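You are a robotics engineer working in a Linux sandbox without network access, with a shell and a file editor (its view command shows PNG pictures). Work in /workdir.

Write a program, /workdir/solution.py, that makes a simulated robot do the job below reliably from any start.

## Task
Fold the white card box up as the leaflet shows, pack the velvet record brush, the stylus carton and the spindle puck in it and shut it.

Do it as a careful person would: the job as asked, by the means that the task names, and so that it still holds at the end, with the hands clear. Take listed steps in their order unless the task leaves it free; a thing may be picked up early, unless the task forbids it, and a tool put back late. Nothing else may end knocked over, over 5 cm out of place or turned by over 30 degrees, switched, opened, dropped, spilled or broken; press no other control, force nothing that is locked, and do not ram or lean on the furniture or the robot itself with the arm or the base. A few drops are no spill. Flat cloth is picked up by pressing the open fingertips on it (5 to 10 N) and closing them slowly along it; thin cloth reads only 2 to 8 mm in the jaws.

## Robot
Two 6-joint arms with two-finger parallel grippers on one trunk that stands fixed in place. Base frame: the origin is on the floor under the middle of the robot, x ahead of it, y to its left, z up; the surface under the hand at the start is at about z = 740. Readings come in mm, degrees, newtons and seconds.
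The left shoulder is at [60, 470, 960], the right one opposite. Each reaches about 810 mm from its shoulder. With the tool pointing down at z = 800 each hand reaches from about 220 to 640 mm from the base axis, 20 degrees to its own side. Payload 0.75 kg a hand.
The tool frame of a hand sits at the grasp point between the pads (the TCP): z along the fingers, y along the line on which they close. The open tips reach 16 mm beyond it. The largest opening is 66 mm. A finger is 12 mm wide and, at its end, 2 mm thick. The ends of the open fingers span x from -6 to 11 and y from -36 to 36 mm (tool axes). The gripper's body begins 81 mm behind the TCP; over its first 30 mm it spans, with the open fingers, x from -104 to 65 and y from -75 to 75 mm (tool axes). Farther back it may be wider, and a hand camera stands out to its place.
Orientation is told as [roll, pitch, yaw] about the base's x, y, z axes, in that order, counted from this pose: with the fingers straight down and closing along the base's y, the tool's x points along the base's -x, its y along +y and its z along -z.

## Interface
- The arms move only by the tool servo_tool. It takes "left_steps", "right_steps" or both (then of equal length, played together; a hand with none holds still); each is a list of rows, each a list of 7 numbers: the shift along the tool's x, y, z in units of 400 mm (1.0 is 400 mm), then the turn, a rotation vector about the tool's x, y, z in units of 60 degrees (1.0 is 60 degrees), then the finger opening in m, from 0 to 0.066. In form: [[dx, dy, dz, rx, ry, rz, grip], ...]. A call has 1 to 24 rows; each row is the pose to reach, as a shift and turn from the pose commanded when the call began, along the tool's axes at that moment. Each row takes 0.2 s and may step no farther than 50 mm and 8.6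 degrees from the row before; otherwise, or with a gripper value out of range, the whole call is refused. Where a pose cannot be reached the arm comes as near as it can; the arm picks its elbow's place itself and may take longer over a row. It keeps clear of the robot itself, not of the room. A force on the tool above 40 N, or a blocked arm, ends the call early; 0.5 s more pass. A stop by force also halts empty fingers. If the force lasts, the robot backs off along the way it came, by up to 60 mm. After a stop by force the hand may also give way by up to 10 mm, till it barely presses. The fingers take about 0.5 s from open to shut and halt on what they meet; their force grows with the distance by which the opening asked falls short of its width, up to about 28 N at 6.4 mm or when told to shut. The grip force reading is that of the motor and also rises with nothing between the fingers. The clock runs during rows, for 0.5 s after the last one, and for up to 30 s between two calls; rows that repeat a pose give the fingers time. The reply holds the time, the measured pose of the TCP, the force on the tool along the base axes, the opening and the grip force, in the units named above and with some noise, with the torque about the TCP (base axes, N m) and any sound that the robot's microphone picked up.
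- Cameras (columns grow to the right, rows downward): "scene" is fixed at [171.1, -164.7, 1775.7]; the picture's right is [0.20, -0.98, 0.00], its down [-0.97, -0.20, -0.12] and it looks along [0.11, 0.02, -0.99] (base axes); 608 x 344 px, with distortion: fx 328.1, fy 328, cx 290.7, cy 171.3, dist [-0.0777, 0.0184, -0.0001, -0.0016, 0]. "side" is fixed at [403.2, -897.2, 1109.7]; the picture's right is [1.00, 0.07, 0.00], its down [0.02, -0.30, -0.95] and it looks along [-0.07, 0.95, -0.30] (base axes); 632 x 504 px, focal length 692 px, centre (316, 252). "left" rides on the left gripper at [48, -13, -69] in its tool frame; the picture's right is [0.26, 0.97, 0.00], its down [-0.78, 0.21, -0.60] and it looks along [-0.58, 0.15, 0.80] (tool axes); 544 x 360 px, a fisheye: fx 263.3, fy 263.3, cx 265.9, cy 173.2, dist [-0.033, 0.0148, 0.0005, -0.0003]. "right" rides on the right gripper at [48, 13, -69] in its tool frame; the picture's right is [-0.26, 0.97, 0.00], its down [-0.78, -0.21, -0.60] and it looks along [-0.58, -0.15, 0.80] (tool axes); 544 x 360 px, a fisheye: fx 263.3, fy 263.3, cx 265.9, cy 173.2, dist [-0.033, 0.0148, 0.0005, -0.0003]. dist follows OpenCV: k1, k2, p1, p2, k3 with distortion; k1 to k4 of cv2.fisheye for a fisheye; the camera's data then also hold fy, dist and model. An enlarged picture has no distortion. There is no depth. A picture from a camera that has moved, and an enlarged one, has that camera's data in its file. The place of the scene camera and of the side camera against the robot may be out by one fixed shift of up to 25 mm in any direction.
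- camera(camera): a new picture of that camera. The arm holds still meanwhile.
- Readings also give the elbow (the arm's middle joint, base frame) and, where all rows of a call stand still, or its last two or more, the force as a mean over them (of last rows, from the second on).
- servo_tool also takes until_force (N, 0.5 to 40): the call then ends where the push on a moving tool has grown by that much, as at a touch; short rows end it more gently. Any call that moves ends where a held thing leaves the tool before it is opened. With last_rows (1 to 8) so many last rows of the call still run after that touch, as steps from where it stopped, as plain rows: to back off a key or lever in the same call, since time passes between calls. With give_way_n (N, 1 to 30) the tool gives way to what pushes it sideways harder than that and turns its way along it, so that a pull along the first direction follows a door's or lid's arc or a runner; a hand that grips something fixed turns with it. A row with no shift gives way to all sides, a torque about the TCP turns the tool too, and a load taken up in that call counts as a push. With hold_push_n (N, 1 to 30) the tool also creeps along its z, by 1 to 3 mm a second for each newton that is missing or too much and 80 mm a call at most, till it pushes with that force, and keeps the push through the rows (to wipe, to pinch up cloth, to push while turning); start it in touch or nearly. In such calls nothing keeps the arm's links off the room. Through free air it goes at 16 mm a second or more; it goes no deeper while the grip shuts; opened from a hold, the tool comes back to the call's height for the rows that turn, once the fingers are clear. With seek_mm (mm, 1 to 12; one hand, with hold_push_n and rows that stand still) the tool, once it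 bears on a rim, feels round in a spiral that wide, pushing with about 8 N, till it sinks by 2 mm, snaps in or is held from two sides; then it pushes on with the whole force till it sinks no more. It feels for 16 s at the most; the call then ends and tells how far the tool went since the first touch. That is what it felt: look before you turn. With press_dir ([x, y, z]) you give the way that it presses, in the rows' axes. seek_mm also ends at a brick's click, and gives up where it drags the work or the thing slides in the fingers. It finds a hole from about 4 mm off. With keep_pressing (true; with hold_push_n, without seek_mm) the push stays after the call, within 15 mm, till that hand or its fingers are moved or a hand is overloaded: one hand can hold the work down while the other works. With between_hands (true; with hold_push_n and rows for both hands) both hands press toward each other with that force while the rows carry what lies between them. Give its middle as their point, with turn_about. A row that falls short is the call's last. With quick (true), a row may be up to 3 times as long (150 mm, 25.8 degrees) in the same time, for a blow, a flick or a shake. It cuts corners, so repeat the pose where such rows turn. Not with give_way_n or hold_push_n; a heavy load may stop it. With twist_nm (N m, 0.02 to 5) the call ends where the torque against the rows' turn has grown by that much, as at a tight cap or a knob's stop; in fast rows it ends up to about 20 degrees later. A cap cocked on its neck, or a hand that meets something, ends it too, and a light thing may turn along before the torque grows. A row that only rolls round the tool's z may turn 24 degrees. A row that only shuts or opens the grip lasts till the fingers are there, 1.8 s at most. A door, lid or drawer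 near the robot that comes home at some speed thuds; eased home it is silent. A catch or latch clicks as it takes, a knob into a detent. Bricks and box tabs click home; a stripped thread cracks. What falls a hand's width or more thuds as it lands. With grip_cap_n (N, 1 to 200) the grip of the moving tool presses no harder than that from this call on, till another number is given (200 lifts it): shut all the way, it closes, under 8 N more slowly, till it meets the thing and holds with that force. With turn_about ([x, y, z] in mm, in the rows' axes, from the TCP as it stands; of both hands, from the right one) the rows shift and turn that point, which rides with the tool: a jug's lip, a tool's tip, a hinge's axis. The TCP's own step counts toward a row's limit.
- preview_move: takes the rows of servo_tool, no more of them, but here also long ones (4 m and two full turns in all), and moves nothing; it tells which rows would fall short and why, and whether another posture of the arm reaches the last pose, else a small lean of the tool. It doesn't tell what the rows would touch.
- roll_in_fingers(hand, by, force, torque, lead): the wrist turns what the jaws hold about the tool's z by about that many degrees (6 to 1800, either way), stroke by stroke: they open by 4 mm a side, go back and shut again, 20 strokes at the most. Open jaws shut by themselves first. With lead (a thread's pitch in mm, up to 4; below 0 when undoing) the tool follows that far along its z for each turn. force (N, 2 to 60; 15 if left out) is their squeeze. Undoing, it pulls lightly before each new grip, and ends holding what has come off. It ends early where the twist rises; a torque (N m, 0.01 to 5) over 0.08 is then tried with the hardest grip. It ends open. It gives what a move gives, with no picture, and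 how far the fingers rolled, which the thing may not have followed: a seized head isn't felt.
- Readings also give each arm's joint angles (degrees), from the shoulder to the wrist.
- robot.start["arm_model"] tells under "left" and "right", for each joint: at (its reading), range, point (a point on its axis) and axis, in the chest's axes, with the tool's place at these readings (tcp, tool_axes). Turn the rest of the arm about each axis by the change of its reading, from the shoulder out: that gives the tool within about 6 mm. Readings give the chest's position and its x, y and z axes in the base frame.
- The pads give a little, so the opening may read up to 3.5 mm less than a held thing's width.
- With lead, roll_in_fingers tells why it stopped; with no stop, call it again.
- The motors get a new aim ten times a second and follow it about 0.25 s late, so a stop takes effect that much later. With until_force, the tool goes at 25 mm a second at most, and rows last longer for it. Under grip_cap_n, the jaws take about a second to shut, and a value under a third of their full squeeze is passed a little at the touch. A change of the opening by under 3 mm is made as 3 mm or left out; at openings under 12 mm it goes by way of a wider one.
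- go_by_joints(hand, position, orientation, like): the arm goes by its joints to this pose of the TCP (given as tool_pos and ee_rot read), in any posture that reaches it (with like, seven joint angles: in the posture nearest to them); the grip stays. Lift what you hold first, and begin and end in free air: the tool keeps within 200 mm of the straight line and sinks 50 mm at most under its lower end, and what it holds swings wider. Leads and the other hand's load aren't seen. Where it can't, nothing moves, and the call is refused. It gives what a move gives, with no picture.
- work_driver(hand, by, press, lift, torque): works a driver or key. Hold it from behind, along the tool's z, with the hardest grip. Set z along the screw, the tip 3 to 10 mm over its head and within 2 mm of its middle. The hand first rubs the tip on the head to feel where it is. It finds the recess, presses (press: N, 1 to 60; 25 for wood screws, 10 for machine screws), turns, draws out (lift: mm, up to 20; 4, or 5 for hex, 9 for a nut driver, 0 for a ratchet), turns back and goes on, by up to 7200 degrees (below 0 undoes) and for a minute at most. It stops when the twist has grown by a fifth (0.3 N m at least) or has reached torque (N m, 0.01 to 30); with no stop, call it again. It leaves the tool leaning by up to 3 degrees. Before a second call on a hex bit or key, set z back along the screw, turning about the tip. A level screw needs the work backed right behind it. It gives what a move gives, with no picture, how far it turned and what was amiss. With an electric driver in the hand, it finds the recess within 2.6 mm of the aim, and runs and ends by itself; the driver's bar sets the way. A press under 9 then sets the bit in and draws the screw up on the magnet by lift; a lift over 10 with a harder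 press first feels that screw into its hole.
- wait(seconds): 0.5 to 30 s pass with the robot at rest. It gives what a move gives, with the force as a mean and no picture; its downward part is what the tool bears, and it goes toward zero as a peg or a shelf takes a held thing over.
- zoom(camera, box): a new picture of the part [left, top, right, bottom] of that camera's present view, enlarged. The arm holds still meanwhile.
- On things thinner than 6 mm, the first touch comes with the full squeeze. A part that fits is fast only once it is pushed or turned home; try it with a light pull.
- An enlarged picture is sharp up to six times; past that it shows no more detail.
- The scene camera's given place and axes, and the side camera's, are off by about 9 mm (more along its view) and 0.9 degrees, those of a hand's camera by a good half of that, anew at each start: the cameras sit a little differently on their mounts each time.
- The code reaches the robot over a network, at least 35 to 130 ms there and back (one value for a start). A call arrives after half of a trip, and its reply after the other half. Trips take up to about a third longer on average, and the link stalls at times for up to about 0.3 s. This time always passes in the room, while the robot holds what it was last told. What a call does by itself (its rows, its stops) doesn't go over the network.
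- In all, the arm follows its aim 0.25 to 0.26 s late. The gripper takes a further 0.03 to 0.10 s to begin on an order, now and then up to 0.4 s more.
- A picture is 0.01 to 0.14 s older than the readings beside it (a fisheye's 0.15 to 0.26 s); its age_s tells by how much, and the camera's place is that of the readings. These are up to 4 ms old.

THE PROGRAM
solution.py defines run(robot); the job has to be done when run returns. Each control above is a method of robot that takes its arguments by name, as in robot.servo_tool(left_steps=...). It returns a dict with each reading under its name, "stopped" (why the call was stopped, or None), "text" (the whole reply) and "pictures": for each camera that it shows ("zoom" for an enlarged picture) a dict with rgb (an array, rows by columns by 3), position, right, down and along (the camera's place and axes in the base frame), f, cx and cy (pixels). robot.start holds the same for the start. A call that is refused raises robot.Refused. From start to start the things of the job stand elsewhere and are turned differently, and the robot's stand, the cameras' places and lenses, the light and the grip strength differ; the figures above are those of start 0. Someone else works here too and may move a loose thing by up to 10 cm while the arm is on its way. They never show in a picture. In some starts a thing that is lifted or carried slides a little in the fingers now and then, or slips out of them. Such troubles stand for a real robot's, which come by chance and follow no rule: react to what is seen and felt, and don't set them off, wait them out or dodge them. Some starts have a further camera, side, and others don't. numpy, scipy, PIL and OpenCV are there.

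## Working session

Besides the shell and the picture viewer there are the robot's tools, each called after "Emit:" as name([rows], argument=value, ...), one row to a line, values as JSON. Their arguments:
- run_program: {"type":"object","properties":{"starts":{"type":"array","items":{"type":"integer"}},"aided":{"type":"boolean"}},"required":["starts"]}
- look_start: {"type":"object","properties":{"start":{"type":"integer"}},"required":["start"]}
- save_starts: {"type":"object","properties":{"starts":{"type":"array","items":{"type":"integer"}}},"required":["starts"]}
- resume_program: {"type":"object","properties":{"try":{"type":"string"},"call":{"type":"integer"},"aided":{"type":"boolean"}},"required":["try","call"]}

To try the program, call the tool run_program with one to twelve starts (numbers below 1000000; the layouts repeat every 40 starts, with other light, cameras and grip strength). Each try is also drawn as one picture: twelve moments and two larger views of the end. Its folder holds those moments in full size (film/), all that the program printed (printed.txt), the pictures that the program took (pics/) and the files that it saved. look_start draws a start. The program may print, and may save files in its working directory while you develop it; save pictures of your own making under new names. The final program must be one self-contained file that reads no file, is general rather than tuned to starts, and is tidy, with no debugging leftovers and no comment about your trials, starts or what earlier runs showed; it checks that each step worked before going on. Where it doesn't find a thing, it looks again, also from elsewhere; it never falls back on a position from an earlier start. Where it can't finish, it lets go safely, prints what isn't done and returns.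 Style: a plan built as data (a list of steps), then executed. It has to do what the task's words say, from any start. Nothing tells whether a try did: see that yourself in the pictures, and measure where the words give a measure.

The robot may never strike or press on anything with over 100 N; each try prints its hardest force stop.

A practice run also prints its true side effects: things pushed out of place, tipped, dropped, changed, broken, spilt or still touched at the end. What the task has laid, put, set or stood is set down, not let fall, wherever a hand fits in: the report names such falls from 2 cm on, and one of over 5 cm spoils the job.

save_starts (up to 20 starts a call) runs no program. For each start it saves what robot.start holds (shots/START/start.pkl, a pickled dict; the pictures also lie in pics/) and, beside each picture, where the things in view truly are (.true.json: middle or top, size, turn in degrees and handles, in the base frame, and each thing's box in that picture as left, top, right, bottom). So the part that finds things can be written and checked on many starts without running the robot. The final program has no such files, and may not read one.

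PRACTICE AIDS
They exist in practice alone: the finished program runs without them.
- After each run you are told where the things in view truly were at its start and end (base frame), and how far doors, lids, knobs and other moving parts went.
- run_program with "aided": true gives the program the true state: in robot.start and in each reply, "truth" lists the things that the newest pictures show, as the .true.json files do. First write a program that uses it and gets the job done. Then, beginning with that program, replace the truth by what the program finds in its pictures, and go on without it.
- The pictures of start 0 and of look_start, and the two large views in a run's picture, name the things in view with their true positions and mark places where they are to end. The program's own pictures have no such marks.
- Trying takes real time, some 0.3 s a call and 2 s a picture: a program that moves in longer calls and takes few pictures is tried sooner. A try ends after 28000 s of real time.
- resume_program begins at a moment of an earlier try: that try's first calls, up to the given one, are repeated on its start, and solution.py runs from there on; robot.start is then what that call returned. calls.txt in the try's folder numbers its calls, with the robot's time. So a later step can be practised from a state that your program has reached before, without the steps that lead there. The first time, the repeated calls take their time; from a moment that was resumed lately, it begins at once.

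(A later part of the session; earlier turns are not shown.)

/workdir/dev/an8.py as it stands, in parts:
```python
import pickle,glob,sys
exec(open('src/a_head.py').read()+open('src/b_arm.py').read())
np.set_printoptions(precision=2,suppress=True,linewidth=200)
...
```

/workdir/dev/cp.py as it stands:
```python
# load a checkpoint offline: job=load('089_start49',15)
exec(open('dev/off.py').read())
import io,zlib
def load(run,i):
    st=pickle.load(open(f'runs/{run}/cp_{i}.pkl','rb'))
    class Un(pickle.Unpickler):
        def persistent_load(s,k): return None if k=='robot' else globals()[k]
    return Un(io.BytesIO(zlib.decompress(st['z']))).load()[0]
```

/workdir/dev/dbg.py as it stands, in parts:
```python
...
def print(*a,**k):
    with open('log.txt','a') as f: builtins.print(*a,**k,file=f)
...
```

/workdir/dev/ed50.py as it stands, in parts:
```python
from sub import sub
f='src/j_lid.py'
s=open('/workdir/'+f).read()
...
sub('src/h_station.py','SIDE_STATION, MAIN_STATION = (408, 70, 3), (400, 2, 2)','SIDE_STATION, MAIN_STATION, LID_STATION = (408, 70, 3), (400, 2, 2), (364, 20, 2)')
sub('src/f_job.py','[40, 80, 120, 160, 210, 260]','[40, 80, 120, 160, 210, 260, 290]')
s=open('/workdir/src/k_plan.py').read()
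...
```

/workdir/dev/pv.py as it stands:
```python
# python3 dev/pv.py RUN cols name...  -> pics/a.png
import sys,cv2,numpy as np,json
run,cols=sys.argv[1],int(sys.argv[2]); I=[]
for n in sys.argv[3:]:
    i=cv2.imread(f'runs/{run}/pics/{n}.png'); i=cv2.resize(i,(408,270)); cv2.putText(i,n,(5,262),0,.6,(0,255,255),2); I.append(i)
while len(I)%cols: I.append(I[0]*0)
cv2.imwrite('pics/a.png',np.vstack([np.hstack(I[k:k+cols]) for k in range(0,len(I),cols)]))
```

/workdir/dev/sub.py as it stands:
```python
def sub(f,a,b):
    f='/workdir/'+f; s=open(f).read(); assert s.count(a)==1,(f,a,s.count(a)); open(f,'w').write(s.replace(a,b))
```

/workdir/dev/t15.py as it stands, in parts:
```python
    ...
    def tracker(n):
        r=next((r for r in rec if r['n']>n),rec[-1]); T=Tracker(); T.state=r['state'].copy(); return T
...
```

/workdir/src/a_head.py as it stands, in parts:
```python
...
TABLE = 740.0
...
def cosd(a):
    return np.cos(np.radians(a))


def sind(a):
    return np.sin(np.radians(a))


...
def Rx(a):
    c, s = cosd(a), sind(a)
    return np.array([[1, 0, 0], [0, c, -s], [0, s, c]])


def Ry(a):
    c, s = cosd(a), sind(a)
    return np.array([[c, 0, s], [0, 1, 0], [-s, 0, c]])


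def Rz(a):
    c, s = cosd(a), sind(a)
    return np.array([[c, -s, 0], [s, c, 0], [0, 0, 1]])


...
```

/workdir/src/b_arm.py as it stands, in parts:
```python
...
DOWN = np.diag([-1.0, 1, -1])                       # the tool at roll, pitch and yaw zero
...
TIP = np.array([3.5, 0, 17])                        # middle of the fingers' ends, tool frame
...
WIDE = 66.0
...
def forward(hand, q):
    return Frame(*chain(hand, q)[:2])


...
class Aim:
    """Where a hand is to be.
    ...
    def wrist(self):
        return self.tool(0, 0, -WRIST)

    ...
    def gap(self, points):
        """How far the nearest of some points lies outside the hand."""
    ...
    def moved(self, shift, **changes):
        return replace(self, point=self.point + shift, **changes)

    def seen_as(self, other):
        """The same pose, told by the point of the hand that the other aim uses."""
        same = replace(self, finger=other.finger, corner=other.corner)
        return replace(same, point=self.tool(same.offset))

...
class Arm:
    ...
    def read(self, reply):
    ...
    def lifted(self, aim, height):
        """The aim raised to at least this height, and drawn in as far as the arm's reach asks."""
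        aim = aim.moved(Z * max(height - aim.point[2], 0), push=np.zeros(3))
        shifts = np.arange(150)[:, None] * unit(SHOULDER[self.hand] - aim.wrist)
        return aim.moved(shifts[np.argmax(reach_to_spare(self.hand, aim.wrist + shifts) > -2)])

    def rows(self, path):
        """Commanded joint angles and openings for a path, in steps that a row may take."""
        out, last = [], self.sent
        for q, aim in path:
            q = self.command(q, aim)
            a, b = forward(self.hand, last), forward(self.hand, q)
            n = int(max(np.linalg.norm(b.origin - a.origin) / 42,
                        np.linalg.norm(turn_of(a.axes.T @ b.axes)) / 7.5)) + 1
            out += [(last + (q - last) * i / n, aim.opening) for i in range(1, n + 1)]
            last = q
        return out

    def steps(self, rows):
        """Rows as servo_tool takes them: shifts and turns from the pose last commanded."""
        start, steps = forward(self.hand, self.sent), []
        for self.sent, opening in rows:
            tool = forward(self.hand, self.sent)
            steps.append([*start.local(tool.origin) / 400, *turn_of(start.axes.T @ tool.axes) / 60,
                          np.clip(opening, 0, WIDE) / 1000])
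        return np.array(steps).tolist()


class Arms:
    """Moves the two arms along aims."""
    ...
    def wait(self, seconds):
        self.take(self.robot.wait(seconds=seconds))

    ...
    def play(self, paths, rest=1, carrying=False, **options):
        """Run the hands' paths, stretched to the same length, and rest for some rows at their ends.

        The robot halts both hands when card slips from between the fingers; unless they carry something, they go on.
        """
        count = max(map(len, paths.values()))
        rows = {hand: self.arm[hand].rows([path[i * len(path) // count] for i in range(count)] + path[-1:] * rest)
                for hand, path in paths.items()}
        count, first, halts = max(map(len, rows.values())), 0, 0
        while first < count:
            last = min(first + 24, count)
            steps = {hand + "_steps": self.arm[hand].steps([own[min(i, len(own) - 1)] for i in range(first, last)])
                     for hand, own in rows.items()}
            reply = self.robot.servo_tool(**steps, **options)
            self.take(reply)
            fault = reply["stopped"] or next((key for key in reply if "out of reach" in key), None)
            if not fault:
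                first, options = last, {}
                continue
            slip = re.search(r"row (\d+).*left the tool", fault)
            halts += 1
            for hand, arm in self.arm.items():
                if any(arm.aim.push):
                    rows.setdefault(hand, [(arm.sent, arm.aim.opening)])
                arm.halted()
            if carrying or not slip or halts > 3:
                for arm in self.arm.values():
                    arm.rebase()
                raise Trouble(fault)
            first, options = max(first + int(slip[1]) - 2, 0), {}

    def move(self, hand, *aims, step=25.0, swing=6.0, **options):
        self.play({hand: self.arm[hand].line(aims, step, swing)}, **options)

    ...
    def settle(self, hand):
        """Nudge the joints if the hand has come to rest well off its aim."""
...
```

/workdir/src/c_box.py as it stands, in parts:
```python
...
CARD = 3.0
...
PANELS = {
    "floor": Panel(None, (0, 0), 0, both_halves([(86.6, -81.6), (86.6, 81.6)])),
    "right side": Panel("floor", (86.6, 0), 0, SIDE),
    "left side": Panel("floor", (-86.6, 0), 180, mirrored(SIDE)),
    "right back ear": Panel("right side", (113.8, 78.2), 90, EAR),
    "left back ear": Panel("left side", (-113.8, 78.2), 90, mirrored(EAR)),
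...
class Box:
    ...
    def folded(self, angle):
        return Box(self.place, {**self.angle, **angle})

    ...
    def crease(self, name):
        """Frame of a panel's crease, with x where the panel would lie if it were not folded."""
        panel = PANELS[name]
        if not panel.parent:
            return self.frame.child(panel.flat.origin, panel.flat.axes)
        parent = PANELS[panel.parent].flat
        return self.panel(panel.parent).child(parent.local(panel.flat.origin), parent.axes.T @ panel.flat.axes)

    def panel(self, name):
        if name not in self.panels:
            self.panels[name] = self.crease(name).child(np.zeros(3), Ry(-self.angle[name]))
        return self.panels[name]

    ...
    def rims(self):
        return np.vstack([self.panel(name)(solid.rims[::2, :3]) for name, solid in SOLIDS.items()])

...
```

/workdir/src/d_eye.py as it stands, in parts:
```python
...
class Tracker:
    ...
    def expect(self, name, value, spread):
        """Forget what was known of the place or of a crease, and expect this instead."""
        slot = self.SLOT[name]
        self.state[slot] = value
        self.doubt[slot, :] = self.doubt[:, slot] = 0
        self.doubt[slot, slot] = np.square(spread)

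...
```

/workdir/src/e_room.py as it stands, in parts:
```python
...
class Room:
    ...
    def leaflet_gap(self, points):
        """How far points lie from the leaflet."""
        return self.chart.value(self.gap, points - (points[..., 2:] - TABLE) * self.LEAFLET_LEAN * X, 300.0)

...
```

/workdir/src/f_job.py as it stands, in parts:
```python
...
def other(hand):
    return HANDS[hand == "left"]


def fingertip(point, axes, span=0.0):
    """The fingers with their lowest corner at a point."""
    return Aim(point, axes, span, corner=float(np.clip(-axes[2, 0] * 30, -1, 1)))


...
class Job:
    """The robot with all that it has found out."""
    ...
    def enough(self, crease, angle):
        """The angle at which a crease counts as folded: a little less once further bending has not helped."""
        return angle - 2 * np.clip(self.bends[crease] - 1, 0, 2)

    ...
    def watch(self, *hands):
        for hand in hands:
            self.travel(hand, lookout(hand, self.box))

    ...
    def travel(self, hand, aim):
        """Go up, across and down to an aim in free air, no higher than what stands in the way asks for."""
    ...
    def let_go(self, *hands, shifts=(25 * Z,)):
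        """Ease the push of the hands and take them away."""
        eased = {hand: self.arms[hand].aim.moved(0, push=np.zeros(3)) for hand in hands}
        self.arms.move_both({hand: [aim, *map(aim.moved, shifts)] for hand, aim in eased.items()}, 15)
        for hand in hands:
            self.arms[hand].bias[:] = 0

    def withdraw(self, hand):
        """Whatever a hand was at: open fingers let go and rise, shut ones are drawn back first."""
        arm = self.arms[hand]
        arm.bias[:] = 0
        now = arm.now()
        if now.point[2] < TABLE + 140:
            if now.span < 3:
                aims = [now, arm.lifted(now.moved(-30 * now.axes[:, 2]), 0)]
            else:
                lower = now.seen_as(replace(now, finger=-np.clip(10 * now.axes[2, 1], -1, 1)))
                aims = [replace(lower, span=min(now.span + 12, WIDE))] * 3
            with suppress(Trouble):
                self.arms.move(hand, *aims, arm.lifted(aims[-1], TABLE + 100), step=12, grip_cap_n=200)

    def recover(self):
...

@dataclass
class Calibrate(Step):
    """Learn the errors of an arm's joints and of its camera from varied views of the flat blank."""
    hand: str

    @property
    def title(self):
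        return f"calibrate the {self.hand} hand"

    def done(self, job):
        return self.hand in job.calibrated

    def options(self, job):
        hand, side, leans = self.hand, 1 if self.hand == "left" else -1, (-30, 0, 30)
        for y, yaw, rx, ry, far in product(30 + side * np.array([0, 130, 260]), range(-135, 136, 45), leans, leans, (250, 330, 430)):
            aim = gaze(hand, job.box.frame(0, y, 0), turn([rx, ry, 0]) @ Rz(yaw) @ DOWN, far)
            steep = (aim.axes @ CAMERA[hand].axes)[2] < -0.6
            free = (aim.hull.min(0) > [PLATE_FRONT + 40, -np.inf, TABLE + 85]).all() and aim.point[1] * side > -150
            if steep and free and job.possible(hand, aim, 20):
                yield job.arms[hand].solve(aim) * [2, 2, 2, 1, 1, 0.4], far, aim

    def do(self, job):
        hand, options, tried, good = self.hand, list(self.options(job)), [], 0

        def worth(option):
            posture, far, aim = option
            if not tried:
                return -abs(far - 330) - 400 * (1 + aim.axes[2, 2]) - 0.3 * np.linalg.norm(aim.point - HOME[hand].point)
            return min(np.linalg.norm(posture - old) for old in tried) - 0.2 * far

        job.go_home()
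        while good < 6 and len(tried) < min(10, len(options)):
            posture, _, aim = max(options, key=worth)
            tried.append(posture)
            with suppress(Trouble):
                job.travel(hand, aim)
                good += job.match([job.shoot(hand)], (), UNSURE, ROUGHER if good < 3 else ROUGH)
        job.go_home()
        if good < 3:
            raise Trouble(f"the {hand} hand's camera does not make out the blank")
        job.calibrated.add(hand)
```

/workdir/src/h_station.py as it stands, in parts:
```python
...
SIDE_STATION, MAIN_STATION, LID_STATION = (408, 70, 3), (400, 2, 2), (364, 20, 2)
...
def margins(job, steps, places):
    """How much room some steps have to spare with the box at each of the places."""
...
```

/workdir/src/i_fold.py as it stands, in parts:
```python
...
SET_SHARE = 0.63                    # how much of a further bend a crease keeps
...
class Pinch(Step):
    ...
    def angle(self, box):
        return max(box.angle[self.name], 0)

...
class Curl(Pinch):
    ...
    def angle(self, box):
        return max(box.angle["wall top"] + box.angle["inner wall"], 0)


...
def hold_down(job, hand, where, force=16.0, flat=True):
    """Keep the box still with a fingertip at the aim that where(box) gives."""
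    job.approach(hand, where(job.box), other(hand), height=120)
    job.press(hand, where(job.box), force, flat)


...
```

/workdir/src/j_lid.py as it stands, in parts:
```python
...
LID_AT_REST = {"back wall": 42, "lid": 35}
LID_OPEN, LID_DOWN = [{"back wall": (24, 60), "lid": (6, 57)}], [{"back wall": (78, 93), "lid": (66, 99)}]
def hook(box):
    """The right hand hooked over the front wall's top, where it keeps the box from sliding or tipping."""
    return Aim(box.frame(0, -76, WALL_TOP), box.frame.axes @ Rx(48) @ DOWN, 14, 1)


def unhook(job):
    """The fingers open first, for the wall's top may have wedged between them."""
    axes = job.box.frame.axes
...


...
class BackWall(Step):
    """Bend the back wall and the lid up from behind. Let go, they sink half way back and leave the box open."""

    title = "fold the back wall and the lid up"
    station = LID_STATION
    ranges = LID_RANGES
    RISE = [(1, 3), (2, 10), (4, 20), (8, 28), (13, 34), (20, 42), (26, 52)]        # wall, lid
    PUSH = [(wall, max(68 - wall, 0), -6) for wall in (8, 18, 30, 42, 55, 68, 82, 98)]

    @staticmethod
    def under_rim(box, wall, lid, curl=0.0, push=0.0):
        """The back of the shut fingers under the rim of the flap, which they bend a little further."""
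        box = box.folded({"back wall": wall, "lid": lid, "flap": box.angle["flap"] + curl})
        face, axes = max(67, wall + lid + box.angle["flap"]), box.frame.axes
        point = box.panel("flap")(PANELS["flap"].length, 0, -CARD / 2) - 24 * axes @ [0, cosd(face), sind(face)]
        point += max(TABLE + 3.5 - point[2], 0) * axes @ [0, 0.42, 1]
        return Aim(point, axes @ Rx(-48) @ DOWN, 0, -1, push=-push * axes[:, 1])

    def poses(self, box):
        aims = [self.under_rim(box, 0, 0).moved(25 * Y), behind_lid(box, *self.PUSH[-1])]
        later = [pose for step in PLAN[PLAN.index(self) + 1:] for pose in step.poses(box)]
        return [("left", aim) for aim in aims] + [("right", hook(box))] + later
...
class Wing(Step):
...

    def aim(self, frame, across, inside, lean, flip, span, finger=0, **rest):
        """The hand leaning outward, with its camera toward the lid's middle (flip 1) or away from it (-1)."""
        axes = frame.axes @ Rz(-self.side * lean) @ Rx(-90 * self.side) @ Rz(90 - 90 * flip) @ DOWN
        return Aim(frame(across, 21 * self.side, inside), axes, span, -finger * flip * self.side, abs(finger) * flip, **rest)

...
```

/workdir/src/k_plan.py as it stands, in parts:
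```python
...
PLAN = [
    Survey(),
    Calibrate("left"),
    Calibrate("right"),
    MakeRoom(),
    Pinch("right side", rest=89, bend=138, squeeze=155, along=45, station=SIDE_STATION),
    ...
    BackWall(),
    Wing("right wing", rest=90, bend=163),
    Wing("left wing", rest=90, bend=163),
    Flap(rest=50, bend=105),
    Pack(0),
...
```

```bash
cd /workdir; awk '/#### 12/,0' runs/120_start552/log.txt | grep -v "settle\|watch:" | cut -c1-190 | sed -n 1,200p | awk '{ $2=$2; print }' | head -150
```

```text
#### 12 fold the flap call 556 t=0
558 travel:1280<hover:1289 l [ -1.3 302.1 93.8] e [-1.3 0.3 -1.2] F [-4 1 2] o65.9/0.1
* 560 look:1223<approach:1296 l+r ok 237/246 at [374.8 28.7 -7.1] d[-5.2 -1.3 -0.1] WT=87(+3~0.2) IW=92(-3~0.2)
561 travel:1280<press:1303 l [ -0.2 271.3 8.9] e [-0.2 -0.4 -0.1] F [0 0 4] o65.9/0.0
562 press:1305<set_on:1900 l [ 0.1 272.2 2.4] e [ 0.1 0.5 -0.6] F [ 1 -2 23] o65.1/0.1
563 stroke:1935<do:1882 l [ -0.1 273.7 2.3] e [-0.2 1.6 -0.1] F [ 1 8 24] o63.3/8.2
564 stroke:1936<do:1882 l [ -0. 275.2 3.8] e [-0.1 3. 0.7] F [-4 7 21] o54.8/6.1 FL=44.0
565 come_off:1916<do:1888 l [ -0.6 276.9 3.7] e [-0.6 4.7 0.7] F [ 2 1 10] o57.0/0.1 FL=17.5
566 come_off:1917<do:1888 l [ -0.4 272.3 11.9] e [-0.5 0.2 0.9] F [ 9 -3 -6] o65.5/0.0
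567 travel:1280<hover:1289 l [ -0.3 306.1 93.9] e [-0.3 0.9 -1.1] F [-1 -1 -7] o65.5/0.1
* 569 look:1223<do:1891 l+r ok 259/270 at [374.6 28.5 -6.9] d[-5.4 -0.5 0.1] WT=87(+3~0.2) IW=92(-3~0.2) FL=17(+0~1.3)
#### 13 fold the back wall and the lid up call 569 t=1286.6
> slide [374.6 28.5 -6.9] -> [364. 18. 3.]
570 travel:1280<hover:1289 l [ 0.3 234.6 110.5] e [ 0.3 -0.4 0.5] F [-9 4 0] o65.5/0.1
572 travel:1280<hover:1289 r [-44.4 -0.2 110.6] e [ 0.6 -0.2 0.6] F [ -7 -20 -1] o65.5/0.0
* 574 look:1223<slide:1738 l+r ok 232/241 at [374.5 28.8 -7. ] d[-5.5 -0.2 -0. ] WT=87(+3~0.2) IW=92(-3~0.2)
575 travel:1280<press:1303 l [ -1.9 234.8 8. ] e [-1.7 0.1 -1. ] F [1 0 3] o0.0/21.1
576 press:1305<slide:1742 l [ -1.5 234.8 2.7] e [-1.2 0. -0.3] F [-3 2 13] o0.0/20.8
577 travel:1280<press:1303 r [-44.8 1. 7.2] e [ 0.1 1.3 -1.8] F [-1 -3 3] o0.0/19.1
578 press:1305<slide:1742 r [-44.8 0.6 3.2] e [0.1 0.9 0.2] F [ 5 14 17] o0.0/19.3
579 slide:1750<slide:2730 l [-49.7 219.6 2.9] e [1.8 0.6 0.2] F [14 0 10] o0.0/21.2 box=(368,17,741,-1,0)
579 slide:1750<slide:2730 r [-55.9 -19.8 3.3] e [-2.6 -0.6 0.2] F [ 5 19 11] o0.0/18.7
580 slide:1753<slide:2730 l [-50.9 219.1 2.7] e [2.3 0.8 0. ] F [13 2 10] o0.0/21.4
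580 slide:1753<slide:2730 r [-56.2 -20.6 3.2] e [-5.6 -2. 0. ] F [ -6 -10 15] o0.0/18.9
581 let_go:1316<slide:1755 l [ -1.4 235.2 29.1] e [2. 0.7 1.3] F [ 0 -2 -8] o0.0/21.0
581 let_go:1316<slide:1755 r [-40.6 -0.7 28.2] e [ 1.5 -1.4 0. ] F [-1 -1 -6] o0.0/19.1
582 travel:1280<hover:1289 l [ -2.9 236.8 130.3] e [0.4 2.3 0.3] F [ 0 -1 -6] o65.9/0.0
583 travel:1280<hover:1289 r [-39.2 -0.7 129.3] e [ 2.9 -1.5 -0.7] F [ 2 4 -5] o65.5/0.0
* 585 look:1223<slide:1758 l+r ok 182/186 at [361.8 15.9 -1.5] d[-5.2 -1.1 -0.5] WT=87(+3~0.2) IW=92(-3~0.2)
588 travel:1280<hover:1289 r [ -0. -81.1 119. ] e [-0. -0.4 -1. ] F [ 8 7 -4] o65.5/0.3
* 590 look:1223<approach:1296 r+l ok 378/416 at [360.9 16.6 -1.5] d[-6.1 -0.4 -0.5] WT=87(+3~0.2) IW=92(-3~0.2)
591 travel:1280<press:1303 r [ -0.7 -78.2 60.2] e [-0.7 -2.2 -2.1] F [-3 -4 4] o14.1/0.1
593 press:1305<hold_down:1980 r [ -1.5 -74.6 55.4] e [-1.5 1.4 -0.9] F [ 0 1 11] o15.9/4.3
* 594 look:1223<do:2259 l ok 257/281 at [361.5 16.8 -1.5] d[-5.5 -0.2 -0.5] WT=87(+3~0.2) IW=92(-3~0.2)
596 travel:1280<do:2262 l [ -2.9 353.8 1.1] e [-2.9 1.5 -2.4] F [-5 -1 5] o0.0/21.1
599 do:2266 l [ -0.1 157.2 200.2] e [-0.1 -1.4 4.2] F [-7 5 0] o0.0/21.5 box=(367,15,742,-1,0) FW=90.4 FL=22.3 LID=19.0
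600 do:2267 l [ 0.2 142.9 5.2] e [ 0.2 -0.5 1.2] F [-5 4 4] o0.0/21.2 BW=20.6 LID=53.2
602 do:2268 l [ 1.5 79.9 48.9] e [1.5 2.1 0.6] F [-6 10 4] o0.0/20.9 BW=90.6 LID=35.0
603 do:2269 l [ 0.2 227.9 43.7] e [ 0.2 -3.4 2.9] F [ 6 -2 -8] o0.0/21.1 BW=43.2
604 unhook:2211<do:2270 r [ -1.2 -73.9 58.7] e [1. 0.9 3.3] F [ 3 5 -6] o27.8/0.0 FW=89.5
605 let_go:1316<unhook:2212 r [ -1.3 -129.7 75.9] e [0.8 0.2 0.6] F [ 7 6 -7] o27.8/0.1
* 609 look:1223<do:2272 l+r ok 157/171 at [362.1 13.5 -1.7] d[-4.9 -0.5 -0.7] WT=87(+3~0.2) IW=92(-3~0.2) BW=42(+1~1.1) LID=36(-1~1.2) FL=22(-2~1.7)
#### 14 fold the right wing in call 609 t=1387.3
612 travel:1280<hover:1289 r [ 0.9 15.5 119.8] e [ 0. 1. -0.2] F [ -5 -10 1] o65.9/0.0
* 614 look:1223<approach:1296 r+l ok 155/163 at [361.9 14.2 -1.8] d[-5.1 0.2 -0.8] WT=87(+3~0.2) IW=92(-3~0.2)
615 travel:1280<press:1303 r [-1. 9.8 8.1] e [-1. -0.2 -0.9] F [1 0 4] o0.0/18.8
616 press:1305<hold_down:1980 r [-1.6 9.7 2.8] e [-1.6 -0.3 -0.2] F [ 2 2 20] o0.0/19.1
* 617 look:1223<do:2320 l ok 31/36 at [362.2 14.2 -1.7] d[-5.8 -0.8 -0.7] WT=87(+3~0.2) IW=92(-3~0.2)
619 travel:1280<turn_in:2339 l [122.2 153. 181.6] e [-0.7 0.7 0.4] F [-18 9 -2] o29.6/0.1
620 turn_in:2340<do:2327 l [111.5 147.3 148.1] e [-0.5 2. -0.6] F [ 18 -10 -1] o29.6/0.1
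621 turn_in:2342<do:2327 l [111.1 146.8 148.2] e [-0.9 1.5 -0.5] F [ 17 -10 -1] o1.9/27.3
623 turn_in:2343<do:2327 l [ 66.1 124.2 153.5] e [ 2.6 2. -0.1] F [ 13 -10 -2] o1.9/26.8 FL=6.2 RW=126.9
624 turn_in:2344<do:2327 l [ 92.2 120. 156.1] e [-0.1 2.3 1.5] F [-15 13 -2] o1.9/27.3 BW=45.3 FL=14.4 RW=70.3
625 turn_in:2346<do:2327 l [ 92.1 120.1 155.9] e [-0.2 2.3 1.3] F [ 5 -4 2] o25.9/0.1 BW=42.9 RW=69.2
626 turn_in:2347<do:2327 l [ 97. 115.9 200. ] e [-0. 1.9 0.8] F [-15 14 -5] o25.9/0.1
* 629 look:1223<do:2330 l ok 28/35 at [361.9 12.3 -1.3] d[-5.1 -2.7 -0.3] WT=87(+3~0.2) IW=92(-3~0.2) BW=40(+3~1.1) LID=34(-3~1.3) RW=0(+69~4.0) FL=20(-5~1.7)
631 travel:1280<turn_in:2339 l [122.6 163.3 177.8] e [-0.2 1.4 -0.1] F [-15 6 -2] o30.0/0.0
632 turn_in:2340<do:2327 l [111.8 153.4 145. ] e [-0.2 0.5 -0.8] F [18 -8 -1] o30.0/0.0
633 turn_in:2342<do:2327 l [111. 153.5 145.3] e [-1. 0.6 -0.5] F [15 -7 -1] o0.0/21.6
635 turn_in:2343<do:2327 l [ 66.5 132.7 153.7] e [3. 2.5 1.5] F [11 -8 -2] o0.0/20.8 BW=38.7 LID=30.7 RW=127.8
636 turn_in:2344<do:2327 l [ 93.5 126.8 154. ] e [1.2 0.9 0.5] F [-13 11 -2] o0.0/20.8 BW=32.0 RW=81.5
637 turn_in:2346<do:2327 l [ 94. 126.9 153.5] e [1.7 1.1 0.1] F [ 5 -4 2] o25.5/0.1 BW=33.5 RW=98.1
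638 turn_in:2347<do:2327 l [ 96.9 125.4 198.7] e [-0.1 0.6 0.5] F [-15 11 -4] o25.9/0.1 BW=38.6 RW=72.3
* 641 look:1223<do:2330 l FAIL 11/35 at [361.9 12.3 -1.3] d[-5.1 -2.7 -0.3] WT=87(+3~0.2) IW=92(-3~0.2) LID=34(-4~1.3) RW=0(+72~4.0) FL=20(-5~1.7)
While trying to fold the right wing in: the box is not seen where it should be
642 withdraw:1332<recover:1336 r [-0.9 4.1 99.3] e [ 2.7 -0.9 -0.7] F [ 0 0 -5] o0.0/19.3
* 646 look:1223<look_again:1235 l+r ok 146/178 at [361.1 13.9 -1.2] d[-5.9 -1.1 -0.2] WT=87(+3~0.2) IW=92(-3~0.2) BW=37(+1~1.1) LID=31(-2~1.3) RW=71(+1~1.3) FL=20(-5~1.9)
649 travel:1280<hover:1289 r [ 1.3 15.5 120.6] e [0.5 1. 0.6] F [-4 -8 2] o65.9/0.0
* 651 look:1223<approach:1296 r+l ok 144/165 at [361.2 14.7 -1.3] d[-5.8 -0.3 -0.3] WT=87(+3~0.2) IW=92(-3~0.2) FL=19(-5~2.1)
652 travel:1280<press:1303 r [-0.8 10.4 6.9] e [-0.8 0.4 -2.1] F [1 0 3] o0.0/21.0
653 press:1305<hold_down:1980 r [-1.2 11. 2.6] e [-1.2 1. -0.4] F [ 9 14 23] o0.0/21.4
* 654 look:1223<do:2320 l FAIL 64/137 at [361.2 14.7 -1.3] d[-5.8 -0.3 -0.3] WT=87(+3~0.2) IW=92(-3~0.2) FL=19(-5~2.1)
While trying to fold the right wing in: the box is not seen where it should be
655 withdraw:1332<recover:1336 r [ -1.5 4.5 100. ] e [ 0.8 0.1 -0. ] F [-1 -1 -8] o0.0/21.4
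* 659 look:1223<look_again:1235 l+r ok 145/176 at [361.1 13.8 -1.1] d[-5.9 -1.2 -0.1] WT=87(+3~0.2) IW=92(-3~0.2) BW=37(+1~1.1) LID=32(-2~1.3) RW=72(+1~1.3) FL=20(-6~2.3)
661 travel:1280<hover:1289 r [ 1. 14.9 120. ] e [0.2 0.3 0. ] F [-6 -9 1] o65.9/0.0
* 663 look:1223<approach:1296 r+l ok 142/166 at [360.9 15. -1.4] d[-6.1 -0. -0.4] WT=87(+3~0.2) IW=92(-3~0.2) LID=32(-2~1.1) FL=20(-6~2.4)
664 travel:1280<press:1303 r [-0.5 8.1 8.7] e [-0.5 -1.9 -0.3] F [ 1 -1 4] o0.0/20.6
665 press:1305<hold_down:1980 r [-1.9 8.5 2.9] e [-1.9 -1.5 -0.1] F [ 1 0 24] o0.0/20.8
* 666 look:1223<do:2320 l ok 44/79 at [360.6 13.1 -1.2] d[-6.4 -1.9 -0.2] WT=87(+3~0.2) IW=92(-3~0.2) BW=36(+2~1.1) LID=32(-2~1.2) FL=18(-4~2.2)
668 travel:1280<squeeze:2352 l [126.9 155.4 181.7] e [0.3 0.8 0.8] F [-13 5 -1] o52.9/0.0
669 squeeze:2353<do:2325 l [119.2 142.9 149.3] e [-0.2 1. 0.3] F [2 1 4] o52.9/0.1
670 squeeze:2355<do:2325 l [ 76.9 140.5 150.3] e [ 2.5 2.1 -0.1] F [15 -5 -2] o46.6/0.1 RW=107.7
671 squeeze:2356<do:2325 l [ 73.2 144. 149.3] e [ 3.9 3.1 -0.1] F [13 -5 -3] o29.2/0.9 RW=115.6
!! stopped stopped in row 7 (left hand): the held thing left the tool; the commanded pose is now the measured one
672 squeeze:2357<do:2325 l [ 61.4 157.5 145.3] e [5.5 1.1 2. ] F [ 3 -1 2] o12.2/3.9 RW=155.1
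While trying to fold the right wing in: row 1 steps farther than a row can; nothing moved
673 withdraw:1332<recover:1336 r [ 6.2 12.7 148. ] e [ 9.2 8.6 48. ] F [ 0 -1 -6] o0.0/20.4 box=(365,16,742,0,0)
* 681 look:1223<look_again:1235 l+r FAIL 184/248 at [360.6 13.1 -1.2] d[-26.4 -45.9 -0.2] WT=87(+3~0.2) IW=92(-3~0.2) BW=36(+5~1.1) LID=32(+1~1.2) RW=72(+19~2.5) FL=18(-3~2.2)
682 travel:1280<go_home:1285 l [-39.7 417.1 249.6] e [-0.2 1. -0.4] F [ 8 -2 2] o65.9/0.1
683 travel:1280<go_home:1285 r [ -21.3 -444.6 251.5] e [-0.2 -0.9 1.5] F [9 2 1] o65.5/0.1
686 travel:1280<overview:1175 l [-65.3 51.3 249.4] e [-0.7 1.3 -0.6] F [-6 11 -4] o65.9/0.1
689 travel:1280<overview:1177 l [-38.3 416.8 250.6] e [1.2 0.7 0.6] F [ 8 -3 3] o65.9/0.0
691 travel:1280<overview:1175 r [-61.4 -79.2 249.4] e [ 0.5 -0.3 -0.6] F [ -7 -13 -5] o65.5/0.0
694 travel:1280<overview:1177 r [ -20.7 -445.6 249.4] e [ 0.4 -1.9 -0.6] F [9 3 3] o65.5/0.1
* 694 look_again:1236 s ok 290/326 at [383. 58.7 -1.5] d[-4. -0.3 -0.5] WT=87(+3~0.2) IW=92(-3~0.2) BW=40(+1~1.9) LID=33(-0~2.3) RW=89(+1~1.7) FL=17(-2~1.7)
* 699 look:1223<look_again:1238 l+r ok 148/167 at [381.9 58.3 -1.6] d[-5.1 -0.7 -0.6] WT=87(+3~0.2) IW=92(-3~0.2) BW=39(+2~1.1) LID=35(-2~1.3) RW=90(+1~1.1)
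702 travel:1280<hover:1289 r [ 1.3 14.9 120.4] e [0.5 0.3 0.4] F [ -8 -14 0] o65.5/0.0
* 704 look:1223<approach:1296 r+l ok 156/170 at [381.7 58.8 -1.8] d[-5.3 -0.2 -0.8] WT=87(+3~0.2) IW=92(-3~0.2)
705 travel:1280<press:1303 r [-0.3 9.1 8.4] e [-0.3 -0.9 -0.6] F [ 0 -2 4] o0.0/21.1
706 press:1305<hold_down:1980 r [-0.8 10.6 3.1] e [-0.8 0.6 0.1] F [ 1 0 20] o0.0/20.7
* 707 look:1223<do:2320 l ok 23/37 at [380.6 57.6 -1.9] d[-6.4 -1.4 -0.9] WT=87(+3~0.2) IW=92(-3~0.2) LID=35(-2~1.3)
709 travel:1280<squeeze:2352 l [117.3 128.7 187.5] e [ 0.6 -0.6 -0. ] F [-15 6 -3] o62.2/0.1
710 squeeze:2353<do:2325 l [110. 119.2 155.2] e [ 0.5 -0.8 0.7] F [2 0 4] o62.2/0.1
711 squeeze:2355<do:2325 l [ 75.8 126.4 153.4] e [1.4 1.6 0.2] F [16 -6 -2] o45.9/0.0 RW=109.0
712 squeeze:2356<do:2325 l [ 70.9 127.8 153.2] e [1.6 0.5 0.7] F [16 -6 -1] o31.1/0.8 RW=118.0
713 squeeze:2357<do:2325 l [ 60.4 145.9 148.7] e [4.5 2.4 0.8] F [15 -6 -3] o11.5/2.4 LID=31.9 RW=159.4
715 squeeze:2359<do:2325 l [108.6 119.5 153.8] e [-0.7 -0.4 -0.8] F [-14 4 0] o62.2/0.2 RW=95.0
* 718 look:1223<do:2330 l ok 24/37 at [380.4 57.5 -1.4] d[-5.6 -1.5 -0.4] WT=87(+3~0.2) IW=92(-3~0.2) LID=35(-2~1.4) RW=86(+9~4.0)
720 travel:1280<squeeze:2352 l [119.9 135. 187. ] e [0.8 0.9 0.7] F [-13 5 -1] o59.9/0.1
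721 squeeze:2353<do:2325 l [111.9 124.1 153.4] e [ 0.1 -0.1 -0.1] F [ 3 -1 4] o59.9/0.1
722 squeeze:2355<do:2325 l [ 75.8 128.5 152.8] e [1.4 1.1 0.3] F [15 -5 -2] o45.1/0.1 RW=108.9
723 squeeze:2356<do:2325 l [ 70.8 131.8 152.1] e [1.5 1.8 0.3] F [12 -4 -3] o29.6/0.6 RW=118.7
!! stopped stopped in row 13 (left hand): the held thing left the tool; the commanded pose is now the measured one
724 squeeze:2357<do:2325 l [ 58.2 153.5 145.7] e [3.7 2.7 0.2] F [ 2 -1 1] o5.5/12.3 BW=39.7 LID=33.0 RW=172.0
While trying to fold the right wing in: row 1 steps farther than a row can; nothing moved
725 withdraw:1332<recover:1336 r [ 7.2 15.4 155.4] e [ 8.6 10.5 55.4] F [-1 -1 -6] o0.0/21.2 box=(384,60,742,-1,0) RW=167.2
* 733 look:1223<look_again:1235 l+r FAIL 199/368 at [380.4 57.5 -1.4] d[ -4.6 -42.5 -0.4] WT=87(+3~0.2) IW=92(-3~0.2) BW=38(+0~1.3) LID=35(-3~1.4) RW=86(+13~4.0)
734 travel:1280<go_home:1285 l [-59.8 372.2 250.1] e [-0.2 1.1 0.1] F [ 9 -2 2] o65.9/0.1
736 travel:1280<go_home:1285 r [ -39.5 -489. 250.2] e [-1.2 -0.5 0.2] F [8 3 1] o65.9/0.0
739 travel:1280<overview:1175 l [-83.8 4.9 250.6] e [-0.2 -0. 0.6] F [-7 11 -4] o65.9/0.1
742 travel:1280<overview:1177 l [-59.7 371.4 250.8] e [-0. 0.2 0.8] F [ 9 -2 3] o65.9/0.0
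744 travel:1280<overview:1175 r [ -79.3 -123.2 250.1] e [1.1 0.8 0.1] F [ -6 -12 -4] o65.9/0.0
747 travel:1280<overview:1177 r [ -38.7 -488.8 249.6] e [-0.4 -0.3 -0.4] F [10 3 3] o65.9/0.0
* 747 look_again:1236 s ok 240/283 at [380.8 100.3 -0.8] d[-4.2 0.3 0.2] WT=87(+3~0.2) IW=92(-3~0.2) BW=36(+2~2.2) LID=34(-2~2.5) RW=96(+3~1.7)
* 753 look:1223<look_again:1238 l+r ok 158/176 at [379.8 100. -1. ] d[-5.2 0. 0. ] WT=87(+3~0.2) IW=92(-3~0.2) BW=39(+0~1.2) LID=32(-0~1.5) RW=97(+1~1.1)
```

```bash
cd /workdir && ls runs/120_start552/pics | grep png | tr '\n' ' '; stat -c '%y %n' runs/120_start552/* | cut -c12-19,36-
```

```text
616_left.png 617_right.png 625_left.png 626_right.png 631_left.png 632_right.png 642_left.png 643_right.png 647_right.png 648_left.png 652_left.png 667_left.png 668_right.png 672_right.png 673_left.png 676_left.png 689_left.png 701_left.png 705_left.png 706_right.png 711_right.png 712_left.png 715_left.png 719_left.png 720_right.png 723_right.png 724_left.png 727_left.png 743_left.png 744_right.png 747_scene.png 750_scene.png 755_scene.png 761_left.png 762_right.png 766_right.png 767_left.png 770_left.png 781_left.png 797_left.png 798_right.png 802_scene.png 805_scene.png 810_scene.png 817_left.png 818_right.png 00:00:00 runs/120_start552/calls.txt
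09:46:52 runs/120_start552/cp_12.pkl
09:48:43 runs/120_start552/cp_13.pkl
09:55:58 runs/120_start552/cp_14.pkl
09:56:27 runs/120_start552/film
00:00:00 runs/120_start552/film.png
09:55:58 runs/120_start552/log.txt
09:55:48 runs/120_start552/pics
09:29:43 runs/120_start552/printed.txt
09:55:58 runs/120_start552/rec.pkl
09:29:43 runs/120_start552/solution.py
```

```bash
cd /workdir && python3 dev/pv.py 120_start552 2 667_left 668_right 705_left 706_right 672_right 817_left; head -3 runs/120_start552/calls.txt; grep -n "" runs/120_start552/calls.txt | sed -n '556,560p;607,612p'; python3 -c "
import pickle;print(pickle.load(open('runs/120_start552/cp_13.pkl','rb'))['n'])"
```

```text
1 0.8 s go_by_joints
2 6.3 s servo_tool
3 7.9 s servo_tool
556:556 1262.1 s servo_tool
557:557 1266.9 s servo_tool
558:558 1270.6 s servo_tool
559:559 1270.7 s camera
560:560 1270.8 s camera
607:607 1387.3 s servo_tool
608:608 1387.3 s camera
609:609 1387.4 s camera
610:610 1399.3 s servo_tool
611:611 1404.7 s servo_tool
612:612 1407.5 s servo_tool
609
```

View /workdir/pics/a.png

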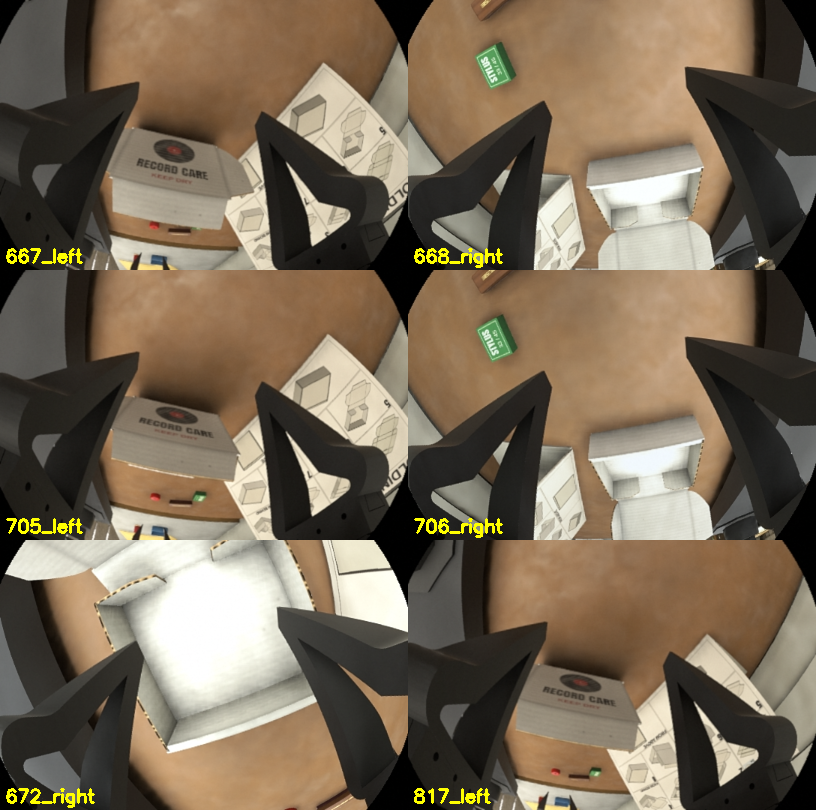

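```bash
cd /workdir && cat > dev/ed51.py <<'EOF'
from sub import sub
f='src/b_arm.py'
sub(f,'''        count, first, halts = max(map(len, rows.values())), 0, 0
        while first < count:
            last = min(first + 24, count)
            steps = {hand + "_steps": self.arm[hand].steps([own[min(i, len(own) - 1)] for i in range(first, last)])
                     for hand, own in rows.items()}
''','''        first, halts = 0, 0
        while first < (count := max(map(len, rows.values()))):
            last = min(first + 24, count)
            steps = {hand + "_steps": self.arm[hand].steps([own[min(i, len(own) - 1)] for i in range(first, last)])
                     for hand, own in rows.items()}
''')
sub(f,'''            first, options = max(first + int(slip[1]) - 2, 0), {}
''','''            played = max(first + int(slip[1]) - 2, 0)
            rows = {hand: self.arm[hand].rejoining(own[min(played, len(own) - 1):]) for hand, own in rows.items()}
            first, options = 0, {}
''')
sub(f,'''    def steps(self, rows):''','''    def rejoining(self, rows):
        """Rows that are left after a halt, with one more that leads half way back to them."""
        q, opening = rows[0]
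        return [((self.sent + q) / 2, opening), *rows]

    def steps(self, rows):''')
f='src/f_job.py'
sub(f,'''        """Whatever a hand was at: open fingers let go and rise, shut ones are drawn back first."""
        arm = self.arms[hand]
        arm.bias[:] = 0
        now = arm.now()
        if now.point[2] < TABLE + 140:
            if now.span < 3:
                aims = [now, arm.lifted(now.moved(-30 * now.axes[:, 2]), 0)]
            else:
                lower = now.seen_as(replace(now, finger=-np.clip(10 * now.axes[2, 1], -1, 1)))
                aims = [replace(lower, span=min(now.span + 12, WIDE))] * 3
            with suppress(Trouble):
                self.arms.move(hand, *aims, arm.lifted(aims[-1], TABLE + 100), step=12, grip_cap_n=200)
''','''        """Whatever a hand was at: open fingers let go and rise; shut ones, and those round the raised lid, are drawn back."""
        arm = self.arms[hand]
        arm.bias[:] = 0
        now = arm.now()
        if self.locked and now.point[2] > TABLE + 115 and now.gap(self.box.rims()) < 15:
            aims = [replace(now, span=min(now.span + 30, WIDE))] * 3
            aims.append(arm.drawn_back(aims[-1], 45))
        elif now.point[2] > TABLE + 140:
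            return
        elif now.span < 3:
            aims = [now, arm.drawn_back(now, 30)]
        else:
            lower = now.seen_as(replace(now, finger=-np.clip(10 * now.axes[2, 1], -1, 1)))
            aims = [replace(lower, span=min(now.span + 12, WIDE))] * 3
        with suppress(Trouble):
            self.arms.move(hand, *aims, arm.lifted(aims[-1], TABLE + 100), step=12, grip_cap_n=200)
''')
sub('src/b_arm.py','''    def rows(self, path):''','''    def drawn_back(self, aim, distance):
        return self.lifted(aim.moved(-distance * aim.axes[:, 2]), 0)

    def rows(self, path):''')
f='src/j_lid.py'
s=open('/workdir/'+f).read()
a=s.index('@dataclass\nclass Wing'); b=s.index('@dataclass\nclass Pack')
new='''@dataclass
class LidFold(Step):
    """Fold a panel of the raised lid in with the left hand, while the right one holds the box down."""
    name: str
    rest: float                     # the least angle at which it is to rest
    bend: float
    station = LID_STATION
    ranges = LID_OPEN

    @property
    def title(self):
        return f"fold the {self.name} in"

    @staticmethod
    def holder(box):
        return fingertip(box.frame(0, 5, CARD), box.frame.axes @ Rz(-100) @ Ry(22) @ DOWN)

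    def done(self, job):
        return job.box.angle[self.name] >= job.enough(self.name, self.rest)

    def look_down(self, job, least):
        """Measure the fold from above the lid."""
        frame = job.box.frame
        job.travel("left", Aim(frame(0, 170, 285), frame.axes @ Rx(-30) @ Rz(90) @ DOWN, WIDE))
        job.look("left", ranges=[{self.name: (least, 104)}], held=True)

    @staticmethod
    def reach_in(job, aim):
        job.travel("left", job.arms["left"].drawn_back(aim, 40))
        job.arms.move("left", aim, step=10)
        job.arms.settle("left")


class Wing(LidFold):
    """The hand reaches down along the wing's crease: it first turns the wing by its faces, then squeezes it against the lid."""

    TURN = 128

    @property
    def ranges(self):
        return LID_OPEN + [{self.name: (0, 104)}]

    def aim(self, frame, across, inside, lean, flip, span, finger=0, **rest):
        """The hand leaning outward, with its camera toward the lid's middle (flip 1) or away from it (-1)."""
        side = np.sign(PANELS[self.name].crease[0])
        axes = frame.axes @ Rz(-side * lean) @ Rx(-90 * side) @ Rz(90 - 90 * flip) @ DOWN
        return Aim(frame(across, 21 * side, inside), axes, span, -finger * flip * side, finger * flip, **rest)

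    def by_faces(self, box, angle, span=CARD, **rest):
        return self.aim(box.folded({self.name: angle}).panel(self.name), 30, 0, 18, 1, span, **rest)

    def astride(self, box, angle, play=0.0, radius=33.0):
        """One finger on the wing's outside, the other behind the lid with some play."""
        across, inside = radius * cosd(angle) + 1.5 * sind(angle), radius * sind(angle) - 1.5 * cosd(angle)
        return self.aim(box.crease(self.name), across + 3, inside, 12, -1, min(inside + CARD / 2 + play, WIDE), 1)

    def poses(self, box):
        box = box.folded(LID_AT_REST)
        aims = [self.by_faces(box, 0, 30), self.by_faces(box, self.TURN), self.astride(box, 35, 25, 42)]
        return [("left", aim) for aim in aims] + [("right", self.holder(box))]

    def do(self, job):
        bend = self.bend
        job.watch("left")
        hold_down(job, "right", self.holder, 20)
        for _ in range(5):
            start = job.box.angle[self.name]
            squeezed = start > 50
            if squeezed:
                self.squeeze(job, bend)
            else:
                self.turn_in(job)
            job.bends[self.name] += squeezed
            self.look_down(job, start - 8)
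            if self.done(job):
                break
            bend = min(bend + squeezed * (self.rest + 3 - job.box.angle[self.name]) / SET_SHARE, 170)
        job.let_go("right")

    def turn_in(self, job):
        arms, box, start = job.arms, job.box, job.box.angle[self.name]
        self.reach_in(job, self.by_faces(box, start, 36))
        arms.move("left", self.by_faces(box, start, grip=0), rest=4, grip_cap_n=200)
        arms.move("left", *(self.by_faces(box, angle, grip=0) for angle in np.linspace(start, self.TURN, 12)), rest=6)
        arms.move("left", *(self.by_faces(box, angle, grip=0) for angle in np.linspace(self.TURN, 70, 6)))
        arms.move("left", self.by_faces(box, 70, 26), rest=3)
        arms.move("left", arms["left"].drawn_back(arms["left"].aim, 45), step=12)

    def squeeze(self, job, bend):
        arms, box, start = job.arms, job.box, job.box.angle[self.name]
        self.reach_in(job, self.astride(box, start - 30, 25, 42))
        arms.move("left", *(self.astride(box, angle, 14) for angle in np.linspace(start, 115, 5)), step=6)
        arms.move("left", *(self.astride(box, angle, play) for angle, play in ((120, 9), (123, 4), (125, 0))), step=4)
        arms.move("left", *(self.astride(box, angle) for angle in np.linspace(125, bend, 7)[1:]), step=4, rest=3, grip_cap_n=14)
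        arms.wait(4)
        arms.move("left", *(self.astride(box, angle, 2) for angle in (150, 135, 120)), self.astride(box, 100, 12),
                  self.astride(box, 60, 25, 42), step=8, grip_cap_n=200)


class Flap(LidFold):
    """The hand turns the flap by its faces, and leans the lid back meanwhile to spare the wrist."""

    @staticmethod
    def by_faces(box, angles, span=CARD, **rest):
        flap = box.folded(dict(zip(("back wall", "lid", "flap"), angles))).panel("flap")
        return Aim(flap(20, 0, 0), flap.axes @ Ry(90) @ Rz(-90) @ DOWN, span, **rest)

    def poses(self, box):
        aims = [self.by_faces(box, angles) for angles in ((42, 34, 17), (28, 10, self.bend), (40, 28, 55))]
        return [("left", aim) for aim in aims] + [("right", hook(box))]

    def do(self, job):
        bend = self.bend
        job.watch("left")
        hold_down(job, "right", hook, 12, flat=False)
        self.look_down(job, 0)
        for _ in range(4):
            if self.done(job):
                break
            self.turn_in(job, bend)
            job.bends["flap"] += 1
            self.look_down(job, job.box.angle["flap"] - 8)
            bend += min((self.rest + 3 - job.box.angle["flap"]) / SET_SHARE, 8)
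        unhook(job)

    def turn_in(self, job, bend):
        arms, box = job.arms, job.box
        start = np.array([box.angle[name] for name in ("back wall", "lid", "flap")])
        bent, eased = (28, 10, bend), (min(start[0], 42), min(start[1] - 3, 30), 55)
        self.reach_in(job, self.by_faces(box, start, 40))
        arms.move("left", self.by_faces(box, start, grip=0), rest=4, grip_cap_n=200)
        arms.move("left", *(self.by_faces(box, angles, grip=0) for angles in np.linspace(start, bent, 12)), step=12, rest=6)
        arms.move("left", *(self.by_faces(box, angles, grip=0) for angles in np.linspace(bent, eased, 8)), step=15)
        arms.move("left", self.by_faces(box, eased, 50), rest=3)
        arms.move("left", arms["left"].drawn_back(arms["left"].aim, 40), step=12)


'''
open('/workdir/'+f,'w').write(s[:a]+new+s[b:])
sub(f,'''    @staticmethod
    def holder(box):
        return fingertip(box.frame(0, 5, CARD), box.frame.axes @ Rz(-100) @ Ry(22) @ DOWN)

''','')
sub(f,'''    def aim(self, frame, across''','''    @staticmethod
    def holder(box):
        return fingertip(box.frame(0, 5, CARD), box.frame.axes @ Rz(-100) @ Ry(22) @ DOWN)

    def aim(self, frame, across''')
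EOF
cd dev && python3 ed51.py && cd .. && cat > dev/t53.py <<'EOF'
# dry run of the lid steps with a perfect robot
exec(open('dev/cp.py').read())
class Fake:
    class Refused(Exception): pass
def play(s,paths,rest=1,**k):
    for h,p in paths.items():
        a=s[h]; a.steps(a.rows(p)); a.q=p[-1][0]; a.opening=p[-1][1].span
        Q=np.array([q for q,_ in p]); ST['q5']=max(ST['q5'],Q[:,4].max()); ST['rows']+=len(p)
        o=s[other(h)].aim
        for q,aim in p:
            t=forward(h,q+a.offsets); P=Aim(t(TIP),t.axes,aim.span)
            ST['hands']=min(ST['hands'],P.gap(o.hull),o.gap(P.hull)); ST['leaf']=min(ST['leaf'],job.room.leaflet_gap(P.hull).min())
Arms.play=play; Arms.wait=lambda s,t:None
def look(s,*h,ranges=(),held=False):
    for n,v in (NEXT.pop(0) if ranges else {}).items(): s.tracker.expect(n,v,1)
Job.look=look
for run,place in(('115_start550',(360,18,3)),('094_start135',(400,-2,6)),('094_start135',(405,5,2)),('115_start559',(345,35,-5))):
  for bw,lid in((43,35),(47,42),(37,28)):
    job=load(run,11); job.robot=Fake; job.tracker.expect('place',place,1); job.tracker.expect('flap',17,1)
    NEXT=[{'back wall':bw,'lid':lid},{'right wing':69},{'right wing':93},{'left wing':69},{'left wing':93},{},{'flap':46},{'flap':55}]
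    o=f'{place} {bw} {lid}'
    for st in PLAN[13:17]:
        ST=dict(q5=0,rows=0,hands=999,leaf=999)
        try: m=margins(job,[st],job.box.place[None])[0]; st.do(job); o+=f" | m{m:.0f} "+' '.join(f'{k[0]}{v:.0f}' for k,v in ST.items())
        except Trouble as e: o+=f' | {st.title}: {e}'; break
    print(o)
EOF
python3 dev/t53.py
```

```text
Traceback (most recent call last):
  File "/workdir/dev/t53.py", line 2, in <module>
    exec(open('dev/cp.py').read())
    ~~~~^^^^^^^^^^^^^^^^^^^^^^^^^^
  File "<string>", line 2, in <module>
  File "<string>", line 3, in <module>
  File "<string>", line 22, in <module>
TypeError: LidFold.__init__() missing 1 required positional argument: 'name'
```

```bash
cd /workdir && sed -i 's/Flap(rest=50, bend=105)/Flap("flap", rest=50, bend=105)/; s/rest=90, bend=163/rest=90, bend=165/' src/k_plan.py && python3 dev/t53.py
```

```text
(360, 18, 3) 43 35 | m14 q78 r204 h124 l107 | m14 q100 r283 h11 l21 | m23 q85 r220 h-0 l115 | fold the flap in: the left hand does not reach [ 351.  188. 1025.]
(360, 18, 3) 47 42 | m14 q78 r204 h124 l107 | fold the right wing in: the left hand does not reach [418. 117. 895.]
(360, 18, 3) 37 28 | m14 q78 r204 h124 l107 | m14 q84 r263 h72 l22 | m23 q80 r227 h50 l115 | m43 q111 r249 h52 l117
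(400, -2, 6) 43 35 | m13 q79 r192 h134 l248 | fold the right wing in: the left hand does not reach [451. 125. 894.]
(400, -2, 6) 47 42 | m13 q79 r192 h134 l248 | fold the right wing in: the left hand does not reach [499. 129. 895.]
(400, -2, 6) 37 28 | m13 q79 r192 h134 l248 | m14 q90 r269 h72 l163 | m14 q82 r228 h50 l300 | m14 q117 r254 h52 l276
(405, 5, 2) 43 35 | m-0 q79 r192 h134 l223 | fold the right wing in: the left hand does not reach [464. 128. 894.]
(405, 5, 2) 47 42 | m-0 q79 r192 h134 l223 | fold the right wing in: the left hand does not reach [513. 129. 895.]
(405, 5, 2) 37 28 | m-0 q79 r192 h134 l223 | m-0 q94 r274 h72 l140 | m25 q82 r227 h50 l300 | m25 q115 r248 h52 l281
(345, 35, -5) 43 35 | m13 q78 r209 h127 l220 | m24 q101 r289 h11 l176 | m24 q81 r223 h-0 l300 | m24 q116 r287 h52 l300
(345, 35, -5) 47 42 | m13 q78 r209 h127 l220 | fold the right wing in: the left hand does not reach [417. 125. 895.]
(345, 35, -5) 37 28 | m13 q78 r209 h127 l220 | fold the right wing in: the left hand does not reach [486. 189. 923.]
```

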